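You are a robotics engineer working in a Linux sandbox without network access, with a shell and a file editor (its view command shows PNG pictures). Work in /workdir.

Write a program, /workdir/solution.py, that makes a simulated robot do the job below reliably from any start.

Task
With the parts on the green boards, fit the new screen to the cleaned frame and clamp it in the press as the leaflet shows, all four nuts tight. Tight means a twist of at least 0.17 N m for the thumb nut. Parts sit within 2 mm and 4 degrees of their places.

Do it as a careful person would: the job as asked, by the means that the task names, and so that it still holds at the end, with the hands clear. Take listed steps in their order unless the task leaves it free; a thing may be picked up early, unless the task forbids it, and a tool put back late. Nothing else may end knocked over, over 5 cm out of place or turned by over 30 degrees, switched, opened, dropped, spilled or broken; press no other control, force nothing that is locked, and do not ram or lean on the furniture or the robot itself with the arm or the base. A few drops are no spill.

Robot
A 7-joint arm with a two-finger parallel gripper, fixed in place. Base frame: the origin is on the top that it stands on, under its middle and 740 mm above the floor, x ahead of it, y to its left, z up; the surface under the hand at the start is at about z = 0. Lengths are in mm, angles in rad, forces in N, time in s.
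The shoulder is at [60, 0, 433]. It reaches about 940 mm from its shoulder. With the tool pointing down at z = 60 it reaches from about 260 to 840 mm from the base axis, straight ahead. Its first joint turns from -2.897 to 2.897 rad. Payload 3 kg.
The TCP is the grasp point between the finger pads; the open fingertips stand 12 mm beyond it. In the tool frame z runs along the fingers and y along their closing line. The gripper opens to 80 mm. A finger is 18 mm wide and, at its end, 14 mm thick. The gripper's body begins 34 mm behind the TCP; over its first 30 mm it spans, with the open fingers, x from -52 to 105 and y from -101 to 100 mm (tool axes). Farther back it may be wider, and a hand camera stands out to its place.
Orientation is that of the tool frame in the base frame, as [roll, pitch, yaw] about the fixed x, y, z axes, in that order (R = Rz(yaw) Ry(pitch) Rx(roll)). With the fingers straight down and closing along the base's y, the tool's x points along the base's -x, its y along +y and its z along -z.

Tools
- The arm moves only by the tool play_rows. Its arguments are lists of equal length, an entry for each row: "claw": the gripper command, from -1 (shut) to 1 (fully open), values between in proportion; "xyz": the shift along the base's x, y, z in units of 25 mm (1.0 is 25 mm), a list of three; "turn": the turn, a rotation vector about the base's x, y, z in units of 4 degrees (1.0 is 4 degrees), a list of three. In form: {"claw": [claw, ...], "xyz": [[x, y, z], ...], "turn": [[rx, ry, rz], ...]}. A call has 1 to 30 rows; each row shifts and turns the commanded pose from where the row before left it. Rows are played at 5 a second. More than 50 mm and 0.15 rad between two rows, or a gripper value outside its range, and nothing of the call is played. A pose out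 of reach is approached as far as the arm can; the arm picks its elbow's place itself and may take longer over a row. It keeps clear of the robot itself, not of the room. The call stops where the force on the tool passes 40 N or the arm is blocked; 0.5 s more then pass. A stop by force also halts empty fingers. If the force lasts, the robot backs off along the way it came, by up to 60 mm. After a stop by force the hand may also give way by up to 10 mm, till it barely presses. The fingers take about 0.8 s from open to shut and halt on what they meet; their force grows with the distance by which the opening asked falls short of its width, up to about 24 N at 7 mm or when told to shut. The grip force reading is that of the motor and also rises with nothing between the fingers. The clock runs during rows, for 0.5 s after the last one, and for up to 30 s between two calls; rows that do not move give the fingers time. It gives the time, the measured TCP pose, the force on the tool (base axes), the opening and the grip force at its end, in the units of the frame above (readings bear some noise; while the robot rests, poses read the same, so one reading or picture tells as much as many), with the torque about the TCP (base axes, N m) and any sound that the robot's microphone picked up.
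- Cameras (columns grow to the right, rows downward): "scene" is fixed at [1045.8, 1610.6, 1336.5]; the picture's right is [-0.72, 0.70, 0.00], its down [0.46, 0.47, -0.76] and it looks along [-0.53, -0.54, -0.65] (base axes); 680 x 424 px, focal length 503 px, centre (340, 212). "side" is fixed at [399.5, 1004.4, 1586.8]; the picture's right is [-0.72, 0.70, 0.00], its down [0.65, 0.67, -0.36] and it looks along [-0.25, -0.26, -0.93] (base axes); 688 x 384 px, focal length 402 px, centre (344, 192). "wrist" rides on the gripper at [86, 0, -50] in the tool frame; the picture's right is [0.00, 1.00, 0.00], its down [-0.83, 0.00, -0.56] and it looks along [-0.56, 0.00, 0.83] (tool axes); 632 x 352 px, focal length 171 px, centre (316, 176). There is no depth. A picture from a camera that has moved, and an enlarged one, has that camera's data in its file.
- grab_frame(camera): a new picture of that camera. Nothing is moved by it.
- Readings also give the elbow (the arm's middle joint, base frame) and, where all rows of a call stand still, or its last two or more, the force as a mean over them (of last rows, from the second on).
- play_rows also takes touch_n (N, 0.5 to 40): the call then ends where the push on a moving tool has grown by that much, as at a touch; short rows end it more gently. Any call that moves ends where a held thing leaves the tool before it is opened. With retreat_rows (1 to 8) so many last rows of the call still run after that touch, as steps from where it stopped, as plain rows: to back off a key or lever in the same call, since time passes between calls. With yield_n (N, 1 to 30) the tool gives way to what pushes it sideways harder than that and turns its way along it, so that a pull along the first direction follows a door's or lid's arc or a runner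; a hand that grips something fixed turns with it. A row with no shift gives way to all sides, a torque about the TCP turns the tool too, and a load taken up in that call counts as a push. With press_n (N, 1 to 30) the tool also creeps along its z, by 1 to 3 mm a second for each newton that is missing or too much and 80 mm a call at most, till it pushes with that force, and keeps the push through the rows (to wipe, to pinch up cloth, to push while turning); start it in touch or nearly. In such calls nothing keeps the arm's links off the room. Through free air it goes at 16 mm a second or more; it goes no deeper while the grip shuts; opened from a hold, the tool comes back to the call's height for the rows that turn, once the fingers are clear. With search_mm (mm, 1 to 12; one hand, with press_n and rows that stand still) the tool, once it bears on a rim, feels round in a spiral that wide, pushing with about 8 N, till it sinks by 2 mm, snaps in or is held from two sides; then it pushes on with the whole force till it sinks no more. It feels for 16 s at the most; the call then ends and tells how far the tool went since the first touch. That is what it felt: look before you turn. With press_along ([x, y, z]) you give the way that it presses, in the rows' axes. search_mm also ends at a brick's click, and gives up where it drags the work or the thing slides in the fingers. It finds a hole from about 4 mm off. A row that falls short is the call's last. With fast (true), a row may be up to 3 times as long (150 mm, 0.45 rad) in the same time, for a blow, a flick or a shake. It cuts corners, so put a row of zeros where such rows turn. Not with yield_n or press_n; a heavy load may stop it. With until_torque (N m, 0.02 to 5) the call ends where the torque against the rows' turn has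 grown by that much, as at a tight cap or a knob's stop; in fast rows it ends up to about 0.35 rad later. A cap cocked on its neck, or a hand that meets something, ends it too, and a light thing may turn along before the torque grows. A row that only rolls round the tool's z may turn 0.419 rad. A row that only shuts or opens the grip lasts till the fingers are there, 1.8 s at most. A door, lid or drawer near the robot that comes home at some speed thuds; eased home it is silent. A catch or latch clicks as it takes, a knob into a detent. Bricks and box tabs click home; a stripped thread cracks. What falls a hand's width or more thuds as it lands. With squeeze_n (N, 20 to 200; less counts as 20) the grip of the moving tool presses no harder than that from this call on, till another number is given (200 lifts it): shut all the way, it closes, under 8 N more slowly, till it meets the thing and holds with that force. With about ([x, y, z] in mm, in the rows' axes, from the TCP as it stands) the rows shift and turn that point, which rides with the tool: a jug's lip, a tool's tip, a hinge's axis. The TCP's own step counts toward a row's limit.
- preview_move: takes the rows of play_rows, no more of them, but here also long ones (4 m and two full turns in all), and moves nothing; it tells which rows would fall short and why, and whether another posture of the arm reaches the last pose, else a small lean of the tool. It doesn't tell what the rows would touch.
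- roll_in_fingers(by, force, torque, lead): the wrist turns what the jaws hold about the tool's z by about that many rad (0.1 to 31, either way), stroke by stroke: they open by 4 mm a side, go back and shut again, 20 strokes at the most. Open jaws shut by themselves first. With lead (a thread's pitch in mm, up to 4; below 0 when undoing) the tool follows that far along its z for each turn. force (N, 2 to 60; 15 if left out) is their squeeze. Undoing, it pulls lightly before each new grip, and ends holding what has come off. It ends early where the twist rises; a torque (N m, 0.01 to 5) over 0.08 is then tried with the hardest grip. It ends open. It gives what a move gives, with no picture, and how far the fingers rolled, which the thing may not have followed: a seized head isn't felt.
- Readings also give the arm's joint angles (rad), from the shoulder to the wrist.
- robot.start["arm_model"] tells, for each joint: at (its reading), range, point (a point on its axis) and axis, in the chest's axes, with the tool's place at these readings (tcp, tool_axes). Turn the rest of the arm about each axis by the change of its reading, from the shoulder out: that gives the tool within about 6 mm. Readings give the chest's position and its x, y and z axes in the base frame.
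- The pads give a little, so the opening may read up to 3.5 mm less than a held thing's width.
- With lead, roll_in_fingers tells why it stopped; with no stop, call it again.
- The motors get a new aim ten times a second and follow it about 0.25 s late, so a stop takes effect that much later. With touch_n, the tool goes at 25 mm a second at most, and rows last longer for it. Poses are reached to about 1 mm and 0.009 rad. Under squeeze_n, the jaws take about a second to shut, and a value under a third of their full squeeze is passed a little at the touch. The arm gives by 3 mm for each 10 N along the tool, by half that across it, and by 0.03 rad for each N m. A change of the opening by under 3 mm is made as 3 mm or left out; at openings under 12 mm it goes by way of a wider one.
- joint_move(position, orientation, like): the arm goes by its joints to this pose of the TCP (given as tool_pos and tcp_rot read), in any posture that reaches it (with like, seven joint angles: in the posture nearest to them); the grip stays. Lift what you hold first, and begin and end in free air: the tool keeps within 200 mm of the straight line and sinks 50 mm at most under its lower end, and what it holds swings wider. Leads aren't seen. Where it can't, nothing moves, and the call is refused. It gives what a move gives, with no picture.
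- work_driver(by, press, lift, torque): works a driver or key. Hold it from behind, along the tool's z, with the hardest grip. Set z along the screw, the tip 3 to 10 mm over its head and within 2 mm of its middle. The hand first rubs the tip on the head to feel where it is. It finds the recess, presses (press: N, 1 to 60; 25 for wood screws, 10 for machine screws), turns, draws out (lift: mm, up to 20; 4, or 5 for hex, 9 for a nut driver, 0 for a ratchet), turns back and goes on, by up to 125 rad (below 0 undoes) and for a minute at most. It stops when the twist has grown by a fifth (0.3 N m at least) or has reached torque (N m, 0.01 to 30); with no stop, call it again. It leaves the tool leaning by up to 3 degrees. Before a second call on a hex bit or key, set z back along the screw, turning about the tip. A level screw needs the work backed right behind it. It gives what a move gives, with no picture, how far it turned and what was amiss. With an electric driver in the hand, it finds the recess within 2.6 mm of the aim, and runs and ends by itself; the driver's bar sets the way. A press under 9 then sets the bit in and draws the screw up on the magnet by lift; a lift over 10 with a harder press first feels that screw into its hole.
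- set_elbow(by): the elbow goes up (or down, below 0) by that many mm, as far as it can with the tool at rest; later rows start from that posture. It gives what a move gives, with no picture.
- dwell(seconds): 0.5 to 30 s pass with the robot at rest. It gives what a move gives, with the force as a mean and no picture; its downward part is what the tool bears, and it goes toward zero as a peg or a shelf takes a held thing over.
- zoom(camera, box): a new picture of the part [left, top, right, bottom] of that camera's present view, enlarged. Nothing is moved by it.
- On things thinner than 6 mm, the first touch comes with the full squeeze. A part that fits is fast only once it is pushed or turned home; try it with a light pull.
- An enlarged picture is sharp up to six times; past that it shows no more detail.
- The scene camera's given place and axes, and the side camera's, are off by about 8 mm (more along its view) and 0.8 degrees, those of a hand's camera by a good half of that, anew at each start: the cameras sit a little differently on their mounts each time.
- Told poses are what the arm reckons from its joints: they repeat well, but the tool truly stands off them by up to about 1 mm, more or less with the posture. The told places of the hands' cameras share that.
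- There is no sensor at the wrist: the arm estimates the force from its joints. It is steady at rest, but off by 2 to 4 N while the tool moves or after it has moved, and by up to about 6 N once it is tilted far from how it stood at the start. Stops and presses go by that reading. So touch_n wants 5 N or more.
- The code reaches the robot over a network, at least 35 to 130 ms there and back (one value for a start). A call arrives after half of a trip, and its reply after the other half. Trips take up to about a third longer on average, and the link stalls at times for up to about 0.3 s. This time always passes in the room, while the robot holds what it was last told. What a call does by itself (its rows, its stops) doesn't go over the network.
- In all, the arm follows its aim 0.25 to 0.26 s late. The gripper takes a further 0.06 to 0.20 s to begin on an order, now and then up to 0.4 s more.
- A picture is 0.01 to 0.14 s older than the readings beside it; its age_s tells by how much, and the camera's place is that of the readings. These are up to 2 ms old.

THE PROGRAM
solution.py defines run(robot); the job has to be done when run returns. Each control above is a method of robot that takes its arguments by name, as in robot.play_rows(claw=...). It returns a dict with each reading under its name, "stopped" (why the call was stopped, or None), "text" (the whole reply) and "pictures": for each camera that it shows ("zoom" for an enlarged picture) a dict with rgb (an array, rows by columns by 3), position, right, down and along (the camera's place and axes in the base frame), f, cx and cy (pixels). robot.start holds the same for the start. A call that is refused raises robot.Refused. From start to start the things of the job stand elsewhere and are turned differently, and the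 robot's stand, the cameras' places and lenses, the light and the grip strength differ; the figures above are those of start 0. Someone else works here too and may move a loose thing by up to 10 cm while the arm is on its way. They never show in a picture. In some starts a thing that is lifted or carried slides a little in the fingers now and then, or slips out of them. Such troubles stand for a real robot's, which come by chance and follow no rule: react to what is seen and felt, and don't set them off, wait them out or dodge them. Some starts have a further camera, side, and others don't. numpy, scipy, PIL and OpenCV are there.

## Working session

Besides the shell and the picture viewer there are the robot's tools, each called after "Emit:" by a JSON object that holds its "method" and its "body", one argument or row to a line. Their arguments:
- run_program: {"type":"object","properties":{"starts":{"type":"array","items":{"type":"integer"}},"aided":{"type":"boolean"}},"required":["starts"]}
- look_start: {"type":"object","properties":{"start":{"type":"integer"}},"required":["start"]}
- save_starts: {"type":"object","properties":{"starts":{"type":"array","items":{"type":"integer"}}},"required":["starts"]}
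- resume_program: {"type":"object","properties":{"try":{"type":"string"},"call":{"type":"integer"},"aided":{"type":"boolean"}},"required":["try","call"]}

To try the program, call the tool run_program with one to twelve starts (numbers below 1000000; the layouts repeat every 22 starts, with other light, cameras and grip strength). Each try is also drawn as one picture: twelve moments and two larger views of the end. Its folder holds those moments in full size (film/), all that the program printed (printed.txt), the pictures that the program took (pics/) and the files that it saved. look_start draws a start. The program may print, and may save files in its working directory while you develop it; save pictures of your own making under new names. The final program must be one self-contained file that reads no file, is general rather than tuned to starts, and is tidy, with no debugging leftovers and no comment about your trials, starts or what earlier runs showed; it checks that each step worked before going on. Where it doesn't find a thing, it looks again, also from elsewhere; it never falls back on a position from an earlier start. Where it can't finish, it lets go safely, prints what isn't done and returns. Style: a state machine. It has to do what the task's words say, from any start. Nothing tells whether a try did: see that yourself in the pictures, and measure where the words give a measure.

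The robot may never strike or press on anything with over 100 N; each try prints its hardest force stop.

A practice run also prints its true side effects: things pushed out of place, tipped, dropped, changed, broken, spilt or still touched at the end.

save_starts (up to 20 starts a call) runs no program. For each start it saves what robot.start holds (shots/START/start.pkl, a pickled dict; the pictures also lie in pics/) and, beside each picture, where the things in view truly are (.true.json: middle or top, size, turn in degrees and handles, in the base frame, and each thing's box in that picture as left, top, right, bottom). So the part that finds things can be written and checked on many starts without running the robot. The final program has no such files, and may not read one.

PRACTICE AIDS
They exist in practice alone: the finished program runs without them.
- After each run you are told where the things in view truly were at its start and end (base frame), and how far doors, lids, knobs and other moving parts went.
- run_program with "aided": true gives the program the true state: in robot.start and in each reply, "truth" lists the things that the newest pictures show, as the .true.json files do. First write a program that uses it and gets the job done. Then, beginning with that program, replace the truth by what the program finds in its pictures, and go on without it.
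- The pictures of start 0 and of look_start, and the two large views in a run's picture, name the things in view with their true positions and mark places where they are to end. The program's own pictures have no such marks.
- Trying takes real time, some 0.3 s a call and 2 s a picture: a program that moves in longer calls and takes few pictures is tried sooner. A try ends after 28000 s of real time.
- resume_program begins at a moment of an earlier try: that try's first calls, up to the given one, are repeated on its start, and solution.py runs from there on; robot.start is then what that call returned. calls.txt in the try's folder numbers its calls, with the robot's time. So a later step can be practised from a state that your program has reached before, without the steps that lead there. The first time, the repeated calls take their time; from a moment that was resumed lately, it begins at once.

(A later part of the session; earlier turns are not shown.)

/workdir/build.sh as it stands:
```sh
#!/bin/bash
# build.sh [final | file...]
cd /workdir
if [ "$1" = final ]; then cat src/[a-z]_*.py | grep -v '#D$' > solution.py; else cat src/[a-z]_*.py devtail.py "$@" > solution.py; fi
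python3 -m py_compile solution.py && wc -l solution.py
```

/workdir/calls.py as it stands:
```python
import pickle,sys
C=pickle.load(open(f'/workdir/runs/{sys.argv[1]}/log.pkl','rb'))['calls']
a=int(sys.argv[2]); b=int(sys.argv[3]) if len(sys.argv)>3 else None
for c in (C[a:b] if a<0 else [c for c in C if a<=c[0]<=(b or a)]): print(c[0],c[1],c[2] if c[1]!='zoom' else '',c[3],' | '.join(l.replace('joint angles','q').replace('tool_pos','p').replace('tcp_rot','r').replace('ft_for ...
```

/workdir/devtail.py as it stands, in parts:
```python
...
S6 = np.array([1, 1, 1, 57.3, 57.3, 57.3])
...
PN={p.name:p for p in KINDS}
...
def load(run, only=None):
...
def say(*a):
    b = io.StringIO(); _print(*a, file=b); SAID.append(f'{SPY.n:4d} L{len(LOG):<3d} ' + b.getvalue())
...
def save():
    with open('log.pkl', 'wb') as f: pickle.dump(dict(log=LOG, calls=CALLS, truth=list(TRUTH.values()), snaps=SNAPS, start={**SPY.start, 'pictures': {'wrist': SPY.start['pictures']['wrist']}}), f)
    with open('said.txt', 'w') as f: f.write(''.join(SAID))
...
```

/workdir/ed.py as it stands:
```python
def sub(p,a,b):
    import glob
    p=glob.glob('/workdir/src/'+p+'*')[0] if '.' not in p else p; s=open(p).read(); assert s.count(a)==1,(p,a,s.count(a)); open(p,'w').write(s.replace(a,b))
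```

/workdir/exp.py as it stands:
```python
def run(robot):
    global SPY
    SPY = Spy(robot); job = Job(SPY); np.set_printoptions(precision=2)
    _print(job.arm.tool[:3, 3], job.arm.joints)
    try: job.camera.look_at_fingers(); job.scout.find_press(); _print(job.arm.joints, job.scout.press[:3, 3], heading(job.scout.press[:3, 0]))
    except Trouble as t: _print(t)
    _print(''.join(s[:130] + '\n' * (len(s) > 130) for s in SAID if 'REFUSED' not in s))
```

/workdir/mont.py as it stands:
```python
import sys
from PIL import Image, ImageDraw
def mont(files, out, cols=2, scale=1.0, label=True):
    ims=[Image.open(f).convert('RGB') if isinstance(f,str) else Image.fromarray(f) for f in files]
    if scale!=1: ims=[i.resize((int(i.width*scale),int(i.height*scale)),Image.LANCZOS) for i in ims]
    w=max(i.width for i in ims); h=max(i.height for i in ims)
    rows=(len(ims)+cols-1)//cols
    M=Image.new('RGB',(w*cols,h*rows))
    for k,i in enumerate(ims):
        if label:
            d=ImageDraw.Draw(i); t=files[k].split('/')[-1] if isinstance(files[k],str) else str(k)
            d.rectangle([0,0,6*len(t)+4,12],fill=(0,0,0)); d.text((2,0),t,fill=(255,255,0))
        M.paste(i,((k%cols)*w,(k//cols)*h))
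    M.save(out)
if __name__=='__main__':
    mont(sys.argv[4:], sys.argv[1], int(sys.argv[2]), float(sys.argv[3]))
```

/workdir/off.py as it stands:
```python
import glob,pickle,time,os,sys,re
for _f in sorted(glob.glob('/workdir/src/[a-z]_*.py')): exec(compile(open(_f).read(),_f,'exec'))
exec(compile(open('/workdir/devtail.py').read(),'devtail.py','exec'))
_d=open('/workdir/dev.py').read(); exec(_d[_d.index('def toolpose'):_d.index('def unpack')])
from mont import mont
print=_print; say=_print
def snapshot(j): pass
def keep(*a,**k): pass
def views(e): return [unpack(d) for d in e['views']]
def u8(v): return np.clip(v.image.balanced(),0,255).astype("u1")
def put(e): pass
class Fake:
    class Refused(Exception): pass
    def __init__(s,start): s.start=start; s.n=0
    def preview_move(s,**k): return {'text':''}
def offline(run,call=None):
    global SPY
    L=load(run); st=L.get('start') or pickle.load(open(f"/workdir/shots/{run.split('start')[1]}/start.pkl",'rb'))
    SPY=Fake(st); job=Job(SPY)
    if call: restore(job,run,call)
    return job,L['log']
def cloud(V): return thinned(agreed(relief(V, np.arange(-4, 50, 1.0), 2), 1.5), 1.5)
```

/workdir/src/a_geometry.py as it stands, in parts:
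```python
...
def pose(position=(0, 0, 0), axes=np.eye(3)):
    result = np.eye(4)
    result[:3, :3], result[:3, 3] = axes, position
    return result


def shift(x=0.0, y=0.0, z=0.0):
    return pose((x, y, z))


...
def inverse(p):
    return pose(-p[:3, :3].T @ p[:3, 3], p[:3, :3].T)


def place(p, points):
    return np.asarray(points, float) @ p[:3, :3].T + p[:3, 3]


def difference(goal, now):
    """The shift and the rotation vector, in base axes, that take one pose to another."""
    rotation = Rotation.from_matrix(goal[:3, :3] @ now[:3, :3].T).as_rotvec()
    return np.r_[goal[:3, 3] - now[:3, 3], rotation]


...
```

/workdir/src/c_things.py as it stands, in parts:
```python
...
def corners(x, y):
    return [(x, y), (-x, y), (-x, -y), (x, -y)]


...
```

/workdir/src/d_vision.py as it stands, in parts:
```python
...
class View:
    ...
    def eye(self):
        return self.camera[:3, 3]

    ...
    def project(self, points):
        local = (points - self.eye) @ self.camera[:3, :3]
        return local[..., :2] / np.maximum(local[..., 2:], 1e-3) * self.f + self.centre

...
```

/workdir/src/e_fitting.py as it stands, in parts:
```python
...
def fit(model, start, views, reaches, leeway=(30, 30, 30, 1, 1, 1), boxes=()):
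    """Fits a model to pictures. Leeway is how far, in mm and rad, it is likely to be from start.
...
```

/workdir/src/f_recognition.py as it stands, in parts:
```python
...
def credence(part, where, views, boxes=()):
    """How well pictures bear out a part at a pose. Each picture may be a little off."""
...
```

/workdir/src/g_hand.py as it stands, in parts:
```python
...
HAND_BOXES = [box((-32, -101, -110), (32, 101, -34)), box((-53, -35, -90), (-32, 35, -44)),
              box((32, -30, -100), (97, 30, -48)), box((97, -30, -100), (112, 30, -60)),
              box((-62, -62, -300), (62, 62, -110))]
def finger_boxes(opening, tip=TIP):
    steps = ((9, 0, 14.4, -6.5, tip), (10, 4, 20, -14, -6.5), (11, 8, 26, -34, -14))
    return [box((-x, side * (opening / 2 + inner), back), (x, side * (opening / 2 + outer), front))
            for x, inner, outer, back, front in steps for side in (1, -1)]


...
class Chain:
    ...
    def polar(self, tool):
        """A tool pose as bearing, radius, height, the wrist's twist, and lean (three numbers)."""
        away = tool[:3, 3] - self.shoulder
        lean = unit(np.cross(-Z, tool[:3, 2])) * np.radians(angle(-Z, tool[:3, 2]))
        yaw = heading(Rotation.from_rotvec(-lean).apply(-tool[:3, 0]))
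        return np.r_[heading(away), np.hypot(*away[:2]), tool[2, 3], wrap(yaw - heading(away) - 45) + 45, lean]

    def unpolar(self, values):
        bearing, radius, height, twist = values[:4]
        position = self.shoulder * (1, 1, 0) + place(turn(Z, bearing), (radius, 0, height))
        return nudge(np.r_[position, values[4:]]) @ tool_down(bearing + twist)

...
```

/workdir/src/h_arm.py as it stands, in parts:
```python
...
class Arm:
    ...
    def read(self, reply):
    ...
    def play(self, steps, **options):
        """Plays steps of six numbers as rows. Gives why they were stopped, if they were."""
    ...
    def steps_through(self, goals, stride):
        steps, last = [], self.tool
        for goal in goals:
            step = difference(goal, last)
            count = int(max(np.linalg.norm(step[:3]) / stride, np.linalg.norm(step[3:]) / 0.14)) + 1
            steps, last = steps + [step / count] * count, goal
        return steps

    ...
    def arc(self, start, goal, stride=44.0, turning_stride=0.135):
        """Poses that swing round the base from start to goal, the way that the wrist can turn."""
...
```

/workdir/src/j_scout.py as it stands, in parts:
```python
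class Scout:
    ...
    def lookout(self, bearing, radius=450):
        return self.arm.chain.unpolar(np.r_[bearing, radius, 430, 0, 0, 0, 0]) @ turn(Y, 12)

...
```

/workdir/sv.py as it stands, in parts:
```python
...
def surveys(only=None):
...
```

Emit:
{"method": "run_program", "body": {
  "starts": [32,2386,2408],
  "aided": true
}}

```text
start 32: the program ran to its end; ended at 6 s after 42 calls; force stops 0; side effects: none; picture: runs/045_start32/film.png
truly, at the start (base frame, mm): cleaned phone frame middle [177.0, 783.0, 17.0], turned -90.0 degrees; replacement screen middle [256.0, 782.0, 15.0], turned -90.0 degrees; pressure pad middle [332.0, 375.0, 17.0], turned 0.0 degrees; press plate middle [303.0, 713.0, 29.0], turned 88.0 degrees; end stop middle [484.0, 299.0, 9.0], turned 60.0 degrees; end stop middle [43.0, 381.0, 9.0], turned -176.0 degrees; stop sleeve middle [13.0, 533.0, 8.0], turned -124.0 degrees; stop sleeve middle [157.0, 495.0, 8.0], turned 160.0 degrees; stop sleeve middle [91.0, 447.0, 8.0], turned -132.0 degrees; thumb nut middle [375.0, 315.0, 13.0], turned 106.0 degrees; thumb nut middle [383.0, 604.0, 8.0], turned 53.0 degrees; thumb nut middle [278.0, 312.0, 13.0], turned 74.0 degrees; thumb nut middle [276.0, 260.0, 13.0], turned 149.0 degrees
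truly, at the end (base frame, mm): cleaned phone frame middle [177.0, 783.0, 17.0], turned -90.0 degrees; fingerprint reader middle [106.0, 599.0, 2.0], turned 125.0 degrees; replacement screen middle [256.0, 782.0, 15.0], turned -90.0 degrees; pressure pad middle [332.0, 375.0, 17.0], turned 0.0 degrees; press plate middle [303.0, 713.0, 29.0], turned 88.0 degrees; end stop middle [484.0, 299.0, 9.0], turned 60.0 degrees; end stop middle [43.0, 381.0, 9.0], turned -176.0 degrees; stop sleeve middle [13.0, 533.0, 8.0], turned -124.0 degrees; stop sleeve middle [157.0, 495.0, 8.0], turned 160.0 degrees; stop sleeve middle [340.0, 514.0, 8.0], turned -27.0 degrees; stop sleeve middle [91.0, 447.0, 8.0], turned -132.0 degrees; thumb nut middle [375.0, 315.0, 13.0], turned 106.0 degrees; thumb nut middle [383.0, 604.0, 8.0], turned 53.0 degrees; thumb nut middle [278.0, 312.0, 13.0], turned 74.0 degrees; thumb nut middle [276.0, 260.0, 13.0], turned 149.0 degrees
[-87.30 324.40 317.30] [ 0.90 -0.88  1.16  2.75  0.93  1.09  1.32]
the press isn't to be seen
   6 L0     off mast [-88.60 324.00 317.10] [ 0.91 -0.88  1.16  2.74  0.93  1.09  1.31] [-136.9, -128.1, 660.1]
  10 L0     round [-88.60 324.00 317.10] [ 0.91 -0.88  1.16  2.74  0.93  1.09  1.31] [-136.9, -128.1, 660.1]
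  14 L0     round [-88.60 324.00 317.10] [ 0.91 -0.88  1.16  2.74  0.93  1.09  1.31] [-136.9, -128.1, 660.1]
  18 L0     round [-88.60 324.00 317.10] [ 0.91 -0.88  1.16  2.74  0.93  1.09  1.31] [-136.9, -128.1, 660.1]
  22 L0     round [-88.60 324.00 317.10] [ 0.91 -0.88  1.16  2.74  0.93  1.09  1.31] [-136.9, -128.1, 660.1]

start 2386: the program ran to its end; ended at 6 s after 4 calls; force stops 0; side effects: none; picture: runs/045_start2386/film.png
truly, at the start (base frame, mm): cleaned phone frame middle [177.0, 783.0, 17.0], turned -90.0 degrees; replacement screen middle [256.0, 782.0, 15.0], turned -90.0 degrees; pressure pad middle [332.0, 375.0, 17.0], turned 0.0 degrees; press plate middle [303.0, 713.0, 29.0], turned 88.0 degrees; end stop middle [484.0, 299.0, 9.0], turned 60.0 degrees; end stop middle [43.0, 381.0, 9.0], turned -176.0 degrees; stop sleeve middle [13.0, 533.0, 8.0], turned -124.0 degrees; stop sleeve middle [157.0, 495.0, 8.0], turned 160.0 degrees; stop sleeve middle [91.0, 447.0, 8.0], turned -132.0 degrees; thumb nut middle [375.0, 315.0, 13.0], turned 106.0 degrees; thumb nut middle [383.0, 604.0, 8.0], turned 53.0 degrees; thumb nut middle [278.0, 312.0, 13.0], turned 74.0 degrees; thumb nut middle [276.0, 260.0, 13.0], turned 149.0 degrees
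truly, at the end (base frame, mm): cleaned phone frame middle [177.0, 783.0, 17.0], turned -90.0 degrees; fingerprint reader middle [106.0, 599.0, 2.0], turned 125.0 degrees; replacement screen middle [256.0, 782.0, 15.0], turned -90.0 degrees; pressure pad middle [332.0, 375.0, 17.0], turned 0.0 degrees; press plate middle [303.0, 713.0, 29.0], turned 88.0 degrees; end stop middle [484.0, 299.0, 9.0], turned 60.0 degrees; end stop middle [43.0, 381.0, 9.0], turned -176.0 degrees; stop sleeve middle [157.0, 495.0, 8.0], turned 160.0 degrees; stop sleeve middle [340.0, 514.0, 8.0], turned -27.0 degrees; stop sleeve middle [91.0, 447.0, 8.0], turned -132.0 degrees; thumb nut middle [375.0, 315.0, 13.0], turned 106.0 degrees; thumb nut middle [383.0, 604.0, 8.0], turned 53.0 degrees; thumb nut middle [278.0, 312.0, 13.0], turned 74.0 degrees; thumb nut middle [276.0, 260.0, 13.0], turned 149.0 degrees
[-201.30  501.30  257.40] [ 2.33  0.31 -0.28  2.16  0.13  0.69  1.96]
[ 1.45 -0.17  0.03  2.23  0.00  1.29 -0.01] [245.51 553.87  14.78] 89.77582088625114
   4 L0     press? 85 1.02 0.80 0.44 [245.51 553.87  14.78] 89.7758323162163

start 2408: the program ran to its end; ended at 7 s after 5 calls; force stops 0; side effects: none; picture: runs/045_start2408/film.png
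truly, at the start (base frame, mm): cleaned phone frame middle [177.0, 783.0, 17.0], turned -90.0 degrees; replacement screen middle [256.0, 782.0, 15.0], turned -90.0 degrees; pressure pad middle [332.0, 375.0, 17.0], turned 0.0 degrees; press plate middle [303.0, 713.0, 29.0], turned 88.0 degrees; end stop middle [484.0, 299.0, 9.0], turned 60.0 degrees; end stop middle [43.0, 381.0, 9.0], turned -176.0 degrees; stop sleeve middle [13.0, 533.0, 8.0], turned -124.0 degrees; stop sleeve middle [157.0, 495.0, 8.0], turned 160.0 degrees; stop sleeve middle [91.0, 447.0, 8.0], turned -132.0 degrees; thumb nut middle [375.0, 315.0, 13.0], turned 106.0 degrees; thumb nut middle [383.0, 604.0, 8.0], turned 53.0 degrees; thumb nut middle [278.0, 312.0, 13.0], turned 74.0 degrees; thumb nut middle [276.0, 260.0, 13.0], turned 149.0 degrees
truly, at the end (base frame, mm): cleaned phone frame middle [177.0, 783.0, 17.0], turned -90.0 degrees; fingerprint reader middle [106.0, 599.0, 2.0], turned 125.0 degrees; replacement screen middle [256.0, 782.0, 15.0], turned -90.0 degrees; pressure pad middle [332.0, 375.0, 17.0], turned 0.0 degrees; press plate middle [303.0, 713.0, 29.0], turned 88.0 degrees; end stop middle [484.0, 299.0, 9.0], turned 60.0 degrees; end stop middle [43.0, 381.0, 9.0], turned -176.0 degrees; stop sleeve middle [157.0, 495.0, 8.0], turned 160.0 degrees; stop sleeve middle [340.0, 514.0, 8.0], turned -27.0 degrees; stop sleeve middle [91.0, 447.0, 8.0], turned -132.0 degrees; thumb nut middle [375.0, 315.0, 13.0], turned 106.0 degrees; thumb nut middle [383.0, 604.0, 8.0], turned 53.0 degrees; thumb nut middle [278.0, 312.0, 13.0], turned 74.0 degrees; thumb nut middle [276.0, 260.0, 13.0], turned 149.0 degrees
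[-132.90  419.10  286.60] [ 1.49 -0.02  0.52  2.52  0.02  0.65  1.99]
[ 1.40 -0.17  0.08  2.23  0.01  1.29 -0.01] [241.74 552.85  13.99] 89.9288914655667
   5 L0     press? 85 1.01 0.81 0.42 [241.74 552.85  13.99] 89.92889960175546
```

```bash
cd /workdir; python3 - <<'E'
from ed import sub
sub('j_', '''        arm.play(arm.steps_through(arm.arc(arm.tool, self.lookout(175, 380)), 30))
        say('  off mast', arm.tool[:3, 3], arm.joints, arm.reply['elbow'])  #D
''', '''        start = arm.chain.polar(arm.tool)
        for bearing, radius in ((start[0], 580), (140, 580), (175, 450)):
            goal = arm.chain.unpolar(np.r_[bearing, radius, 400, start[3:]])
            arm.play(arm.steps_through(arm.arc(arm.tool, goal), 30))
            say('  off mast', arm.tool[:3, 3], arm.joints, arm.reply['elbow'])  #D
''')
E
./build.sh exp.py
```

```text
2488 solution.py
```

Emit:
{"method": "run_program", "body": {
  "starts": [32],
  "aided": true
}}

```text
start 32: the program ran to its end; ended at 34 s after 17 calls; force stops 0; side effects: none; picture: runs/046_start32/film.png
truly, at the start (base frame, mm): cleaned phone frame middle [177.0, 783.0, 17.0], turned -90.0 degrees; replacement screen middle [256.0, 782.0, 15.0], turned -90.0 degrees; pressure pad middle [332.0, 375.0, 17.0], turned 0.0 degrees; press plate middle [303.0, 713.0, 29.0], turned 88.0 degrees; end stop middle [484.0, 299.0, 9.0], turned 60.0 degrees; end stop middle [43.0, 381.0, 9.0], turned -176.0 degrees; stop sleeve middle [13.0, 533.0, 8.0], turned -124.0 degrees; stop sleeve middle [157.0, 495.0, 8.0], turned 160.0 degrees; stop sleeve middle [91.0, 447.0, 8.0], turned -132.0 degrees; thumb nut middle [375.0, 315.0, 13.0], turned 106.0 degrees; thumb nut middle [383.0, 604.0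, 8.0], turned 53.0 degrees; thumb nut middle [278.0, 312.0, 13.0], turned 74.0 degrees; thumb nut middle [276.0, 260.0, 13.0], turned 149.0 degrees
truly, at the end (base frame, mm): cleaned phone frame middle [177.0, 783.0, 17.0], turned -90.0 degrees; fingerprint reader middle [106.0, 599.0, 2.0], turned 125.0 degrees; replacement screen middle [256.0, 782.0, 15.0], turned -90.0 degrees; pressure pad middle [332.0, 375.0, 17.0], turned 0.0 degrees; press plate middle [303.0, 713.0, 29.0], turned 88.0 degrees; end stop middle [484.0, 299.0, 9.0], turned 60.0 degrees; end stop middle [43.0, 381.0, 9.0], turned -176.0 degrees; stop sleeve middle [157.0, 495.0, 8.0], turned 160.0 degrees; stop sleeve middle [340.0, 514.0, 8.0], turned -27.0 degrees; stop sleeve middle [91.0, 447.0, 8.0], turned -132.0 degrees; thumb nut middle [375.0, 315.0, 13.0], turned 106.0 degrees; thumb nut middle [383.0, 604.0, 8.0], turned 53.0 degrees; thumb nut middle [278.0, 312.0, 13.0], turned 74.0 degrees; thumb nut middle [276.0, 260.0, 13.0], turned 149.0 degrees
[-87.30 324.40 317.30] [ 0.90 -0.88  1.16  2.75  0.93  1.09  1.32]
[ 1.40 -0.17  0.08  2.23  0.02  1.29 -0.01] [244.14 553.09  13.43] 89.6903288216893
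   6 L0     off mast [-179.50  527.60  400.00] [ 0.11 -1.07  1.46  1.91  1.07  1.51  1.33] [-220.9, 50.9, 592.1]
   7 L0     off mast [-384.20  372.90  399.70] [ 0.56 -1.11  1.44  1.91  1.09  1.52  1.33] [-219.0, -78.0, 584.0]
   8 L0     off mast [-388.40   40.00  400.50] [ 1.50 -1.24  1.21  2.34  1.09  1.58  1.18] [-37.0, -282.9, 563.9]
  11 L0     round [-269.00 -190.20  429.90] [-2.54 -0.38 -0.07  2.44 -0.02  1.30  0.02] [90.0, 28.0, 756.9]
  12 L0     round [  -5.00 -374.40  429.60] [-1.70 -0.38 -0.04  2.44 -0.01  1.29  0.02] [61.9, 41.1, 756.9]
  13 L0     round [ 304.40 -291.00  429.70] [-0.85 -0.38 -0.02  2.44 -0.01  1.29  0.01] [30.9, 29.9, 756.9]
  14 L0     round [440.40   0.20 429.80] [-0.01 -0.38  0.00  2.44  0.00  1.30  0.00] [20.1, 1.0, 756.9]
  17 L0     press? 85 1.01 0.80 0.43 [244.14 553.09  13.43] 89.69034478429252
```

```bash
cd /workdir; cat mkset.py; ls sets; for s in 33 38; do ./S 032_start$s 0 9999 'check|Trouble|thumb' | grep -A12 -m1 'check selfie'; done; cat runs/03[12]_*/said.txt | grep ' check ' | awk '{print $4, $(NF-3), $0}' | grep -E 'selfie|earpiece|reader|fingerprint' | sed 's/.*check //' | sort | cut -c1-130
```

```text
exec(open('off.py').read())
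# collects close looks / in-hand pictures of the given runs into sets/
for run in sys.argv[1:]:
    try: L=load(run)['log']
    except Exception as ex: continue
    out=[]
    for i,e in enumerate(L):
        if e['tag'].split(' ')[0] in ('look','hand') and e.get('truth') and e['tag'].split(' ',1)[-1] in PN and 'where' in e: out.append(dict(e,run=run,i=i))
    if out: pickle.dump(out,open(f'sets/{run}.pkl','wb'))
024_start2.pkl
024_start5.pkl
025_start12.pkl
025_start17.pkl
025_start2.pkl
025_start5.pkl
026_start17.pkl
026_start2.pkl
026_start5.pkl
028_start5.pkl
029_start5.pkl
030_start1.pkl
030_start11.pkl
030_start2.pkl
030_start7.pkl
030_start9.pkl
031_start0.pkl
031_start1.pkl
031_start10.pkl
031_start11.pkl
031_start16.pkl
031_start17.pkl
031_start18.pkl
031_start4.pkl
031_start6.pkl
031_start7.pkl
031_start8.pkl
031_start9.pkl
 518 L37  check selfie camera [ 0.3 -0.1  0.2 -0.0  0.0  0.2] belief 0.20 T[,1.0,-0.5,-0.8] t0 y0
 518 L38  >> Trouble: the selfie camera isn't seated
 518 L38    in state check
 525 L39  >> Trouble: there is no way to take hold of the selfie camera
 532 L40  >> Trouble: there is no way to take hold of the selfie camera
 539 L41  >> Trouble: there is no way to take hold of the selfie camera
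 553 L43  >> Trouble: there is no way to take hold of the selfie camera
 560 L44  >> Trouble: there is no way to take hold of the selfie camera
 567 L45  >> Trouble: there is no way to take hold of the selfie camera
 574 L46  >> Trouble: there is no way to take hold of the selfie camera
 581 L47  >> Trouble: there is no way to take hold of the selfie camera
 588 L48  >> Trouble: there is no way to take hold of the selfie camera
 595 L49  >> Trouble: there is no way to take hold of the selfie camera
 468 L36  check selfie camera [-0.6 -0.1  0.6 -0.0  0.0  0.4] belief 0.16 T[,1.8,,1.5,-0.7] t0 y1
 468 L37  >> Trouble: the selfie camera isn't seated
 468 L37    in state check
 475 L38  >> Trouble: there is no way to take hold of the selfie camera
 482 L39  >> Trouble: there is no way to take hold of the selfie camera
 489 L40  >> Trouble: there is no way to take hold of the selfie camera
 496 L41  >> Trouble: there is no way to take hold of the selfie camera
 503 L42  >> Trouble: there is no way to take hold of the selfie camera
 510 L43  >> Trouble: there is no way to take hold of the selfie camera
 517 L44  >> Trouble: there is no way to take hold of the selfie camera
 524 L45  >> Trouble: there is no way to take hold of the selfie camera
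 531 L46  >> Trouble: there is no way to take hold of the selfie camera
 538 L47  >> Trouble: there is no way to take hold of the selfie camera
earpiece [ 0.0  0.3 -0.0  0.0  0.0  0.3] belief 0.52 T[-0.2,,0.8,,0.0] t0 y0
earpiece [ 0.1 -0.9  0.2  0.0  0.0  0.2] belief 0.41 T[,0.9,-0.4,-0.2] t0 y0
earpiece [ 0.2  0.3 -0.2  0.0  0.0  0.1] belief 0.53 T[,0.2,,0.6,-0.2] t0 y0
earpiece [ 0.4 -0.6  0.9  0.0  0.0 -0.5] belief 0.39 T[,0.9,-0.4,-0.1] t0 y0
earpiece [ 0.7 -0.7  0.4  0.0 -0.0 -0.1] belief 0.50 T[,0.4,,0.3,-0.2] t0 y0
earpiece [ 1.0 -0.4  0.1  0.0  0.0  0.2] belief 0.56 T[,0.4,,0.2,-0.4] t0 y0
earpiece [ 1.2 -0.1 -0.1  0.0  0.0 -0.5] belief 0.27 T[1.8,1.6,0.0] t0 y0
earpiece [-0.1 -0.5  0.4  0.0  0.0 -0.5] belief 0.35 T[,0.5,-0.5,-0.2] t0 y0
earpiece [-0.5 -0.6 -0.0 -0.0 -0.0 -1.2] belief 0.38 T[,0.8,-1.0,,0.0] t0 y-1
earpiece [-0.6 -0.4  0.3  0.0 -0.0  0.3] belief 0.43 T[-0.3,-0.2,-0.1] t0 y0
fingerprint reader [ 0.1  0.2 -0.1  0.0 -0.0 -0.2] belief 0.58 T[0.2,0.6,0.1] t0 y0
fingerprint reader [ 0.1 -0.1 -0.4  0.0 -0.0  0.4] belief 0.55 T[,0.8,-0.2,-0.0] t0 y0
fingerprint reader [ 0.1 -0.7  0.4 -0.0 -0.0 -0.2] belief 0.57 T[,0.4,,0.1,-0.0] t0 y-1
fingerprint reader [ 0.1 -1.3  0.3 -0.0 -0.0  0.3] belief 0.64 T[,0.6,-0.2,-0.0] t0 y0
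fingerprint reader [ 0.2  0.5  0.4  0.0 -0.0 -0.2] belief 0.50 T[-0.1,-0.1,,0.3] t0 y0
fingerprint reader [ 0.5  0.1 -0.4  0.0 -0.0  0.2] belief 0.58 T[-0.2,,0.7,,0.1] t0 y0
fingerprint reader [ 0.7 -1.0  0.3 -0.0 -0.0  0.1] belief 0.62 T[,0.7,-0.1,-0.4] t0 y0
fingerprint reader [ 1.1 -0.9  0.4 -0.0  0.0  0.5] belief 0.57 T[0.9,0.3,0.1] t0 y0
fingerprint reader [ 1.2  0.3  0.1  0.0 -0.0  0.0] belief 0.60 T[0.6,3.3,0.8] t0 y0
fingerprint reader [-0.8 -0.1 -0.2 -0.0 -0.0  0.7] belief 0.49 T[-1.2,-0.9,-0.3] t0 y1
fingerprint reader [-1.1 -0.9 -0.1 -0.0  0.0 -0.3] belief 0.44 T[-0.8,-1.8,-0.4] t0 y0
selfie camera [ 0.1  0.0 -0.5  0.0  0.0  0.9] belief 0.55 T[,0.2,,0.2,-0.8] t0 y2
selfie camera [ 0.1  0.2 -1.0 -0.0  0.0  0.0] belief 0.61 T[,0.2,,0.3,-0.9] t0 y0
selfie camera [ 0.1  0.7 -0.5 -0.0 -0.0  0.1] belief 0.65 T[,0.4,,0.3,-0.9] t0 y0
selfie camera [ 0.3 -0.1  0.2 -0.0  0.0  0.2] belief 0.20 T[,1.0,-0.5,-0.8] t0 y0
selfie camera [ 0.5 -0.4 -0.1 -0.0  0.0  0.1] belief 0.43 T[,1.4,,1.2,-0.9] t0 y0
selfie camera [ 0.6 -0.3 -0.2  0.0 -0.0 -1.2] belief 0.55 T[,0.7,-0.1,-1.1] t0 y0
selfie camera [ 0.7 -0.0 -0.3  0.0 -0.0  0.5] belief 0.44 T[-0.2,-0.8,-0.9] t0 y0
selfie camera [-0.0 -0.5 -0.1  0.0 -0.0  0.1] belief 0.51 T[,0.2,-0.3,-0.7] t0 y0
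selfie camera [-0.4  0.5 -1.0  0.0  0.0  0.1] belief 0.66 T[-0.2,,0.8,-0.7] t0 y0
selfie camera [-0.6 -0.1  0.6 -0.0  0.0  0.4] belief 0.16 T[,1.8,,1.5,-0.7] t0 y1
```

```bash
cd /workdir; cat > t.py <<'E'
exec(open('off.py').read())
for r in sorted(glob.glob('runs/03[12]_*')):
    run=r.split('/')[1]
    try: L=load(run,('check selfie camera','check earpiece','check fingerprint reader','check sleeve'))['log']
    except Exception as x: continue
    for e in L:
        if 'views' not in e: continue
        part=PN[e['tag'][6:]]; V=views(e); seat=e['seat']
        boxes = [(seat @ shift(z=-1.5), np.array([12, 12, 2.5]))] if part.tiny else []
        leeway = (3, 3, 1, 0.002, 0.002, 0.1) if part.tiny else (3, 3, 3, 0.1, 0.1, 0.1)
        starts=[seat]+[seat@shift(x,y) for x,y in corners(1.2,1.2)]
        fits=[fit(part.model, seat, V, (2, 1.5, 1, 0.8, 0.6), leeway, boxes)[0]]+[fit(part.model, s, V, (1.2, 1, 0.8, 0.6), leeway, boxes)[0] for s in starts[1:]]
        b=[credence(part,w,V,boxes) for w in fits]; k=np.argmax(b)
        if b[0]<.42 or b[k]>b[0]+.05: print(run,part.name,'%.2f -> %.2f'%(b[0],b[k]),difference(inverse(seat)@fits[k],np.eye(4))*S6)
E
python3 t.py
```

```text
032_start22 earpiece 0.35 -> 0.35 [-0.1 -0.5  0.4  0.0  0.0 -0.5]
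032_start22 sleeve 0.27 -> 0.29 [-1.1 -0.7 -0.2 -0.5  3.5 -0.1]
032_start23 earpiece 0.38 -> 0.42 [-0.6 -1.1  0.1 -0.0 -0.0 -1.1]
032_start23 sleeve 0.41 -> 0.41 [ 0.0 -0.6  0.3 -0.8  0.7  0.3]
032_start28 sleeve 0.38 -> 0.38 [ 0.4 -0.1  0.0  0.6 -0.6 -0.6]
032_start29 fingerprint reader 0.55 -> 0.62 [ 0.3 -0.5  0.0 -0.0 -0.0  0.2]
032_start29 sleeve 0.41 -> 0.41 [ 0.5 -0.7  0.0  0.7 -0.0 -0.2]
032_start29 sleeve 0.39 -> 0.39 [ 0.1 -0.0 -0.7  0.7 -0.7  0.1]
032_start30 sleeve 0.40 -> 0.42 [-0.4  0.5 -0.2 -0.4  0.8  0.4]
032_start31 earpiece 0.41 -> 0.45 [ 0.2 -1.1  0.4  0.0  0.0  0.3]
032_start31 sleeve 0.41 -> 0.41 [ 0.5 -1.1  0.2 -0.1  1.2 -0.5]
032_start31 sleeve 0.37 -> 0.37 [-0.1 -0.2  0.1  0.1  0.7  0.1]
032_start33 fingerprint reader 0.44 -> 0.57 [-1.3 -1.1 -0.4  0.0  0.0 -0.2]
032_start33 selfie camera 0.20 -> 0.56 [ 1.0  0.5 -0.8 -0.0 -0.0 -0.1]
032_start38 fingerprint reader 0.57 -> 0.65 [ 1.2 -0.9  0.2 -0.0 -0.0  0.1]
032_start38 earpiece 0.27 -> 0.33 [ 1.5 -0.6  0.5 -0.0 -0.0  0.6]
032_start38 selfie camera 0.16 -> 0.54 [-1.6  0.6 -0.3  0.0 -0.0  0.5]
032_start39 sleeve 0.42 -> 0.42 [-0.3 -0.4 -0.1 -0.3 -0.1  0.2]
032_start39 sleeve 0.39 -> 0.39 [-0.4  0.2 -0.1  0.1 -0.5  0.2]
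032_start40 earpiece 0.39 -> 0.43 [ 0.5 -0.9  0.7 -0.0 -0.0 -0.4]
032_start40 sleeve 0.37 -> 0.37 [-0.4 -0.2  0.2  0.0  1.0 -0.5]
```

```bash
cd /workdir; grep -B1 'something lies' runs/032_*/said.txt | cut -c1-140; n=$(grep -m1 'something lies' runs/032_start28/said.txt | awk '{print $1}'); python3 calls.py 032_start28 $((n-4)) $n | cut -c1-330;  n=$(grep -m1 'something lies' runs/032_start31/said.txt | awk '{print $1}'); python3 calls.py 032_start31 $((n-4)) $n | cut -c1-330; python3 calls.py 032_start40 411 416 | cut -c1-400; ./S 032_start40 395 420
```

```text
runs/032_start23/said.txt- 913 L82    down [ 0.7 -0.2  9.6] [-0.3 -2.5  1.6]
runs/032_start23/said.txt: 913 L82  >> Trouble: something lies there
--
runs/032_start28/said.txt- 705 L58    down [ 0.3 -0.6 11.6] [-1.2 -0.3  0.1]
runs/032_start28/said.txt: 705 L58  >> Trouble: something lies there
--
runs/032_start28/said.txt- 712 L58    down [-0.5  0.1  9.2] [-1.8  0.8  0.6]
runs/032_start28/said.txt: 712 L58  >> Trouble: something lies there
--
runs/032_start31/said.txt- 765 L60    down [0.1 0.1 9.5] [0.1 0.7 0.1]
runs/032_start31/said.txt: 765 L60  >> Trouble: something lies there
701 set_elbow {'by': 200} 0 t: 1124.5 | p: [495.6, 79.5, 80.5] | r: [-3.142, 0.471, -0.789] | F: [-1.4, 0.5, -0.6] | opening: 12.5 | finger_force: 23.6 | q: [-0.19, 0.611, 0.262, 2.288, 0.346, 0.611, -2.621] | out of reach, approached as far as the arm can: row 1
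702 play_rows {'touch_n': 8} 12 t: 1127.8 | p: [495.9, 78.8, 27.1] | r: [-3.141, 0.471, -0.791] | F: [-1.9, 0.4, -0.7] | opening: 12.5 | finger_force: 23.9 | q: [-0.188, 0.768, 0.253, 2.217, 0.325, 0.527, -2.637] | stopped in row 12: the force on the tool changed by as much as was asked; the commanded pose now lies on the row's 
703 play_rows {'touch_n': 8} 3 t: 1128.9 | p: [496.3, 78.6, 26.8] | r: [-3.14, 0.47, -0.782] | F: [0.6, -1.7, 0.8] | opening: 12.5 | finger_force: 24.2 | q: [-0.188, 0.768, 0.253, 2.217, 0.319, 0.527, -2.641]
704 play_rows {'touch_n': 6.0} 14 t: 1130.0 | p: [496.0, 78.6, 27.0] | r: [-3.141, 0.471, -0.78] | F: [-1.6, -0.1, 0.4] | opening: 12.5 | finger_force: 23.9 | q: [-0.188, 0.768, 0.253, 2.215, 0.318, 0.532, -2.639] | stopped in row 3: the force on the tool changed by as much as was asked; the commanded pose now lies on the row's 
705 play_rows {'touch_n': 6.0} 20 t: 1131.4 | p: [496.2, 78.6, 26.9] | r: [3.141, 0.471, -0.782] | F: [-1.2, -0.3, 0.1] | opening: 12.5 | finger_force: 24.3 | q: [-0.188, 0.77, 0.253, 2.215, 0.318, 0.531, -2.639] | stopped in row 4: the force on the tool changed by as much as was asked; the commanded pose now lies on the row's l
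761 set_elbow {'by': 200} 0 t: 1240.9 | p: [413.4, 15.0, 203.4] | r: [-3.137, 0.45, -1.185] | F: [0.8, 1.3, -0.8] | opening: 12.6 | finger_force: 39.7 | q: [-0.578, 0.045, 0.499, 2.709, 0.618, 0.696, -2.571] | out of reach, approached as far as the arm can: row 1
762 play_rows {'touch_n': 8} 30 t: 1247.5 | p: [413.4, 15.0, 55.8] | r: [3.138, 0.458, -1.178] | F: [1.3, 1.4, -1.2] | opening: 12.6 | finger_force: 39.5 | q: [-0.559, 0.614, 0.44, 2.576, 0.506, 0.281, -2.63]
763 play_rows {'touch_n': 8} 6 t: 1249.6 | p: [413.1, 14.6, 27.8] | r: [3.138, 0.458, -1.18] | F: [0.5, 0.6, 0.2] | opening: 12.6 | finger_force: 39.6 | q: [-0.55, 0.716, 0.419, 2.532, 0.489, 0.227, -2.644] | stopped in row 6: the force on the tool changed by as much as was asked; the commanded pose now lies on the row's line, a
764 play_rows {'touch_n': 6.0} 12 t: 1250.8 | p: [413.2, 14.4, 27.8] | r: [3.138, 0.458, -1.18] | F: [0.0, 0.5, 0.2] | opening: 12.6 | finger_force: 40.2 | q: [-0.552, 0.716, 0.419, 2.532, 0.487, 0.227, -2.644] | stopped in row 3: the force on the tool changed by as much as was asked; the commanded pose now lies on the row's lin
765 play_rows {'touch_n': 6.0} 17 t: 1252.0 | p: [413.1, 14.4, 27.8] | r: [3.138, 0.458, -1.18] | F: [0.1, 0.7, 0.1] | opening: 12.6 | finger_force: 39.8 | q: [-0.552, 0.716, 0.419, 2.532, 0.487, 0.227, -2.642] | stopped in row 3: the force on the tool changed by as much as was asked; the commanded pose now lies on the row's lin
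411 play_rows {} 1 t: 730.1 | p: [605.8, 259.5, 35.2] | r: [3.141, 0.005, -2.356] | F: [-0.2, 1.9, -0.4] | opening: 7.8 | finger_force: 35.0 | q: [0.438, 0.888, 0.003, 1.876, -0.003, 0.374, -0.34]
412 play_rows {} 1 t: 731.0 | p: [605.9, 259.6, 34.0] | r: [-3.141, 0.005, -2.365] | F: [-0.4, 0.9, -0.5] | opening: 7.8 | finger_force: 34.7 | q: [0.44, 0.892, 0.003, 1.873, 0.0, 0.372, -0.333]
413 play_rows {'touch_n': 6.0} 6 t: 732.8 | p: [606.2, 259.9, 31.2] | r: [-3.141, 0.005, -2.356] | F: [-2.0, 0.0, 2.6] | opening: 7.8 | finger_force: 35.5 | q: [0.44, 0.899, 0.003, 1.868, -0.003, 0.368, -0.34]
414 play_rows {} 1 t: 733.9 | p: [606.3, 259.8, 31.2] | r: [-3.141, 0.005, -2.356] | F: [-2.1, 0.4, 0.8] | mean force: [-2.16, -0.52, 3.53] | opening: 12.8 | finger_force: 0.1 | q: [0.44, 0.899, 0.003, 1.868, -0.003, 0.37, -0.339] | stopped in row 1: the force on the tool passed its limit at 40 N (the readings are from after the stop); the commanded pose is now the measured one
415 play_rows {} 2 t: 735.0 | p: [606.3, 259.8, 46.6] | r: [-3.141, 0.005, -2.356] | F: [-1.1, 1.5, -1.9] | opening: 12.8 | finger_force: 0.1 | q: [0.438, 0.86, 0.005, 1.89, -0.005, 0.386, -0.339]
416 play_rows {} 1 t: 736.1 | p: [606.4, 259.2, 71.3] | r: [-3.141, 0.005, -2.356] | F: [-0.2, 1.3, 0.5] | opening: 12.8 | finger_force: 0.0 | q: [0.436, 0.798, 0.007, 1.923, -0.007, 0.415, -0.339]
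 399 L30    gauge -0.15 lean 0 T[,0.5,,1.0,-0.4] t0 y0
 402 L30    pre [0.9 0.2 0.1] belief 0.30 T[-0.4,,0.7,-0.2] t0 y0
 404 L31    at [-0.4  0.2 -0.3] [-0.6  0.0  0.0]
 405 L31    shut 7.8 [-0.4  0.2 -0.3] [-0.5  0.0 -0.1]
 410 L31    hand [-0.5 -0.0 -0.6  0.0  0.2 -0.0] share 0.48 T[-0.3,,0.3,-0.1] t3 y0
 410 L32    sight [ 0.5 -0.2  0.0] 0.66
 412 L32    above [ 0.1  0.1  6.0 -0.0 -0.1 -0.2] least 3.5
 413 L32    down False [ 0.1  0.5  3.2 -0.0 -0.1  0.3] [-2.0  0.0  2.6]
 414 L32    STOP play_rows stopped in row 1: the force on the tool passed its limit at 40 N (the readings are from after the stop); the commanded pose is now th
```

```bash
cd /workdir; ./S 032_start28 670 740; ./S 032_start31 745 790; cat crop.py; cat > t.py <<'E'
exec(open('off.py').read())
from PIL import Image as I, ImageDraw
out=[]
for run,call,tp,rot in (('032_start28',700,[496.2,78.6,26.9],[3.141,0.471,-0.782]),('032_start31',760,[413.1,14.4,27.8],[3.138,0.458,-1.18])):
    job,L=offline(run,call); tool=pose(tp,Rotation.from_euler('xyz',rot).as_matrix())
    V=sorted(job.scout.surveys[0].views,key=lambda v:np.linalg.norm(v.project(tool[:3,3])-v.size/2))[0]
    im=I.fromarray(u8(V)); d=ImageDraw.Draw(im)
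    for m,h in HAND_BOXES[:4]+finger_boxes(12.5):
        P=place(tool@m,np.array(list(itertools.product((-1,1),repeat=3)))*h)
        for p in P:
            if p[2]<75: u=V.project(p*(1,1,0)+(0,0,8)); d.ellipse([*(u-3),*(u+3)],fill='red'); d.text(tuple(u+4),'%d'%p[2],fill='blue')
    out.append(np.array(im))
I.fromarray(np.vstack(out)).save('v/a.png'); print(out[0].shape)
E
python3 t.py
```

```text
 676 L55  check sleeve [ 0.2 -0.1  0.1  0.1 -0.2 -0.4] belief 0.51 T[-0.4,-0.1,-0.6] t0 y0
 676 L56  STEP 11 sleeve 
 676 L56  leads sleeve [0.86, 0.75, 0.73, 0.72, 0.67, 0.65, 0.65]
 684 L56    unwound [ 0.7 -0.1 -0.0  2.7  0.0  0.5  0.1]
 687 L56  examine sleeve [283.8  98.2   7.3] -> [283.1  96.9   6.9] tilt 90 belief 0.60 T[-0.1,,0.1,,0.1] t90 y0
 687 L57  plan sleeve cost 10.4 w 14 gap 4 [-11.1  -0.0   1.9] lean 45 27
 688 L57    spot [-198.9  -40.0  -12.6] tilt 18
 693 L57    pre [0.2 0.4 0.1] belief 0.54 T[-0.2,-0.3,,0.1] t90 y0
 696 L58    at [-0.2  0.1 -0.2] [-0.1 -1.7 -0.3]
 697 L58    shut 12.5 [-0.2  0.1 -0.2] [ 0.0 -1.8 -0.1]
 705 L58    down [ 0.3 -0.6 11.6] [-1.2 -0.3  0.1]
 705 L58  >> Trouble: something lies there
 705 L58    in state set_aside
 712 L58    down [-0.5  0.1  9.2] [-1.8  0.8  0.6]
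 712 L58  >> Trouble: something lies there
 712 L58    in state set_aside
 718 L58    down [ 0.5 -0.7  4.6] [0.4 1.9 0.3]
 722 L58    unwound [ 0.9 -0.1 -0.1  2.7 -0.0  0.5  0.8]
 729 L58  examine sleeve [429.6 349.3   9.7] -> [428.0 348.6   9.0] tilt 0 belief 0.66 T[,0.0,-0.6,-1.0] t180 y0
 729 L59  plan sleeve cost 0.0 w 14 gap 4 [-0.0 -0.0 12.0] lean 0 0
 734 L59    pre [ 0.1 -0.3  0.1] belief 0.51 T[-0.0,-0.3,-1.0] t180 y0
 739 L60    at [-0.5  0.0  0.3] [-0.3 -0.2 -0.7]
 740 L60    shut 13.0 [-0.5  0.2  0.4] [ 0.8  0.0 -0.6]
 746 L58  examine sleeve [ 526.3 -152.0    8.2] -> [ 525.9 -152.6    8.1] tilt 0 belief 0.61 T[,0.1,-0.4,-0.1] t0 y0
 746 L59  plan sleeve cost 4.1 w 14 gap 4 [-4.6 -1.9 10.3] lean 26 26
 747 L59    spot [-200.8  -32.2  -12.2] tilt 0
 752 L59    pre [ 0.7  0.1 -0.1] belief 0.52 T[-0.6,-0.5,-0.1] t0 y0
 756 L60    at [ 0.4 -0.2 -0.4] [ 1.4  0.6 -1.4]
 757 L60    shut 12.6 [ 0.4 -0.2 -0.3] [ 1.4  0.5 -1.2]
 765 L60    down [0.1 0.1 9.5] [0.1 0.7 0.1]
 765 L60  >> Trouble: something lies there
 765 L60    in state set_aside
 772 L60    down [0.3 0.1 0.6] [-0.1  1.8 -1.4]
 782 L60  examine sleeve [487.0 299.5   8.0] -> [488.1 300.2   8.2] tilt 0 belief 0.77 T[,0.9,-0.2,-0.2] t0 y0
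 782 L61  plan sleeve cost 0.0 w 14 gap 4 [-0.0 -0.0 12.0] lean 0 0
 787 L61    pre [-0.1 -0.3 -0.1] belief 0.41 T[,1.0,,0.2,-0.2] t0 y0
exec(open('off.py').read())
# crop.py run:idx[:view] ... ; R=radius mm ; M=1 draws the model
ims=[]; R=float(os.environ.get('R',16))
for a in sys.argv[1:]:
    a=a.split(':'); e=load(a[0])['log'][int(a[1])]; part=PN.get(e['tag'].split(' ',1)[-1])
    w=load(a[0])['log'][int(a[3])]['where'] if len(a)>3 else e['where']
    for v in (views(e) if len(a)<3 or a[2]=='' else [views(e)[int(a[2])]]):
        c=v.project(w[:3,3]); r=R*v.scale(w[:3,3]); k=130/r
        M=np.array([[k,0,130-k*c[0]],[0,k,130-k*c[1]]]); im=cv2.warpAffine(u8(v),M,(260,260),flags=cv2.INTER_CUBIC)
        if os.environ.get('M') and part:
            for u in v.project(part.model.at(w).seen_from(v.eye)[0][:,POINT]): cv2.circle(im,tuple(int(x) for x in (M@np.r_[u,1])*16),12,(255,0,255),-1,cv2.LINE_AA,4)
        cv2.putText(im,f"{a[1]} {e['tag']}",(3,14),0,.45,(255,0,255),1); ims.append(im)
mont(ims,'v/a.png',int(os.environ.get('C',5)),1,label=False)
(352, 632, 3)
```

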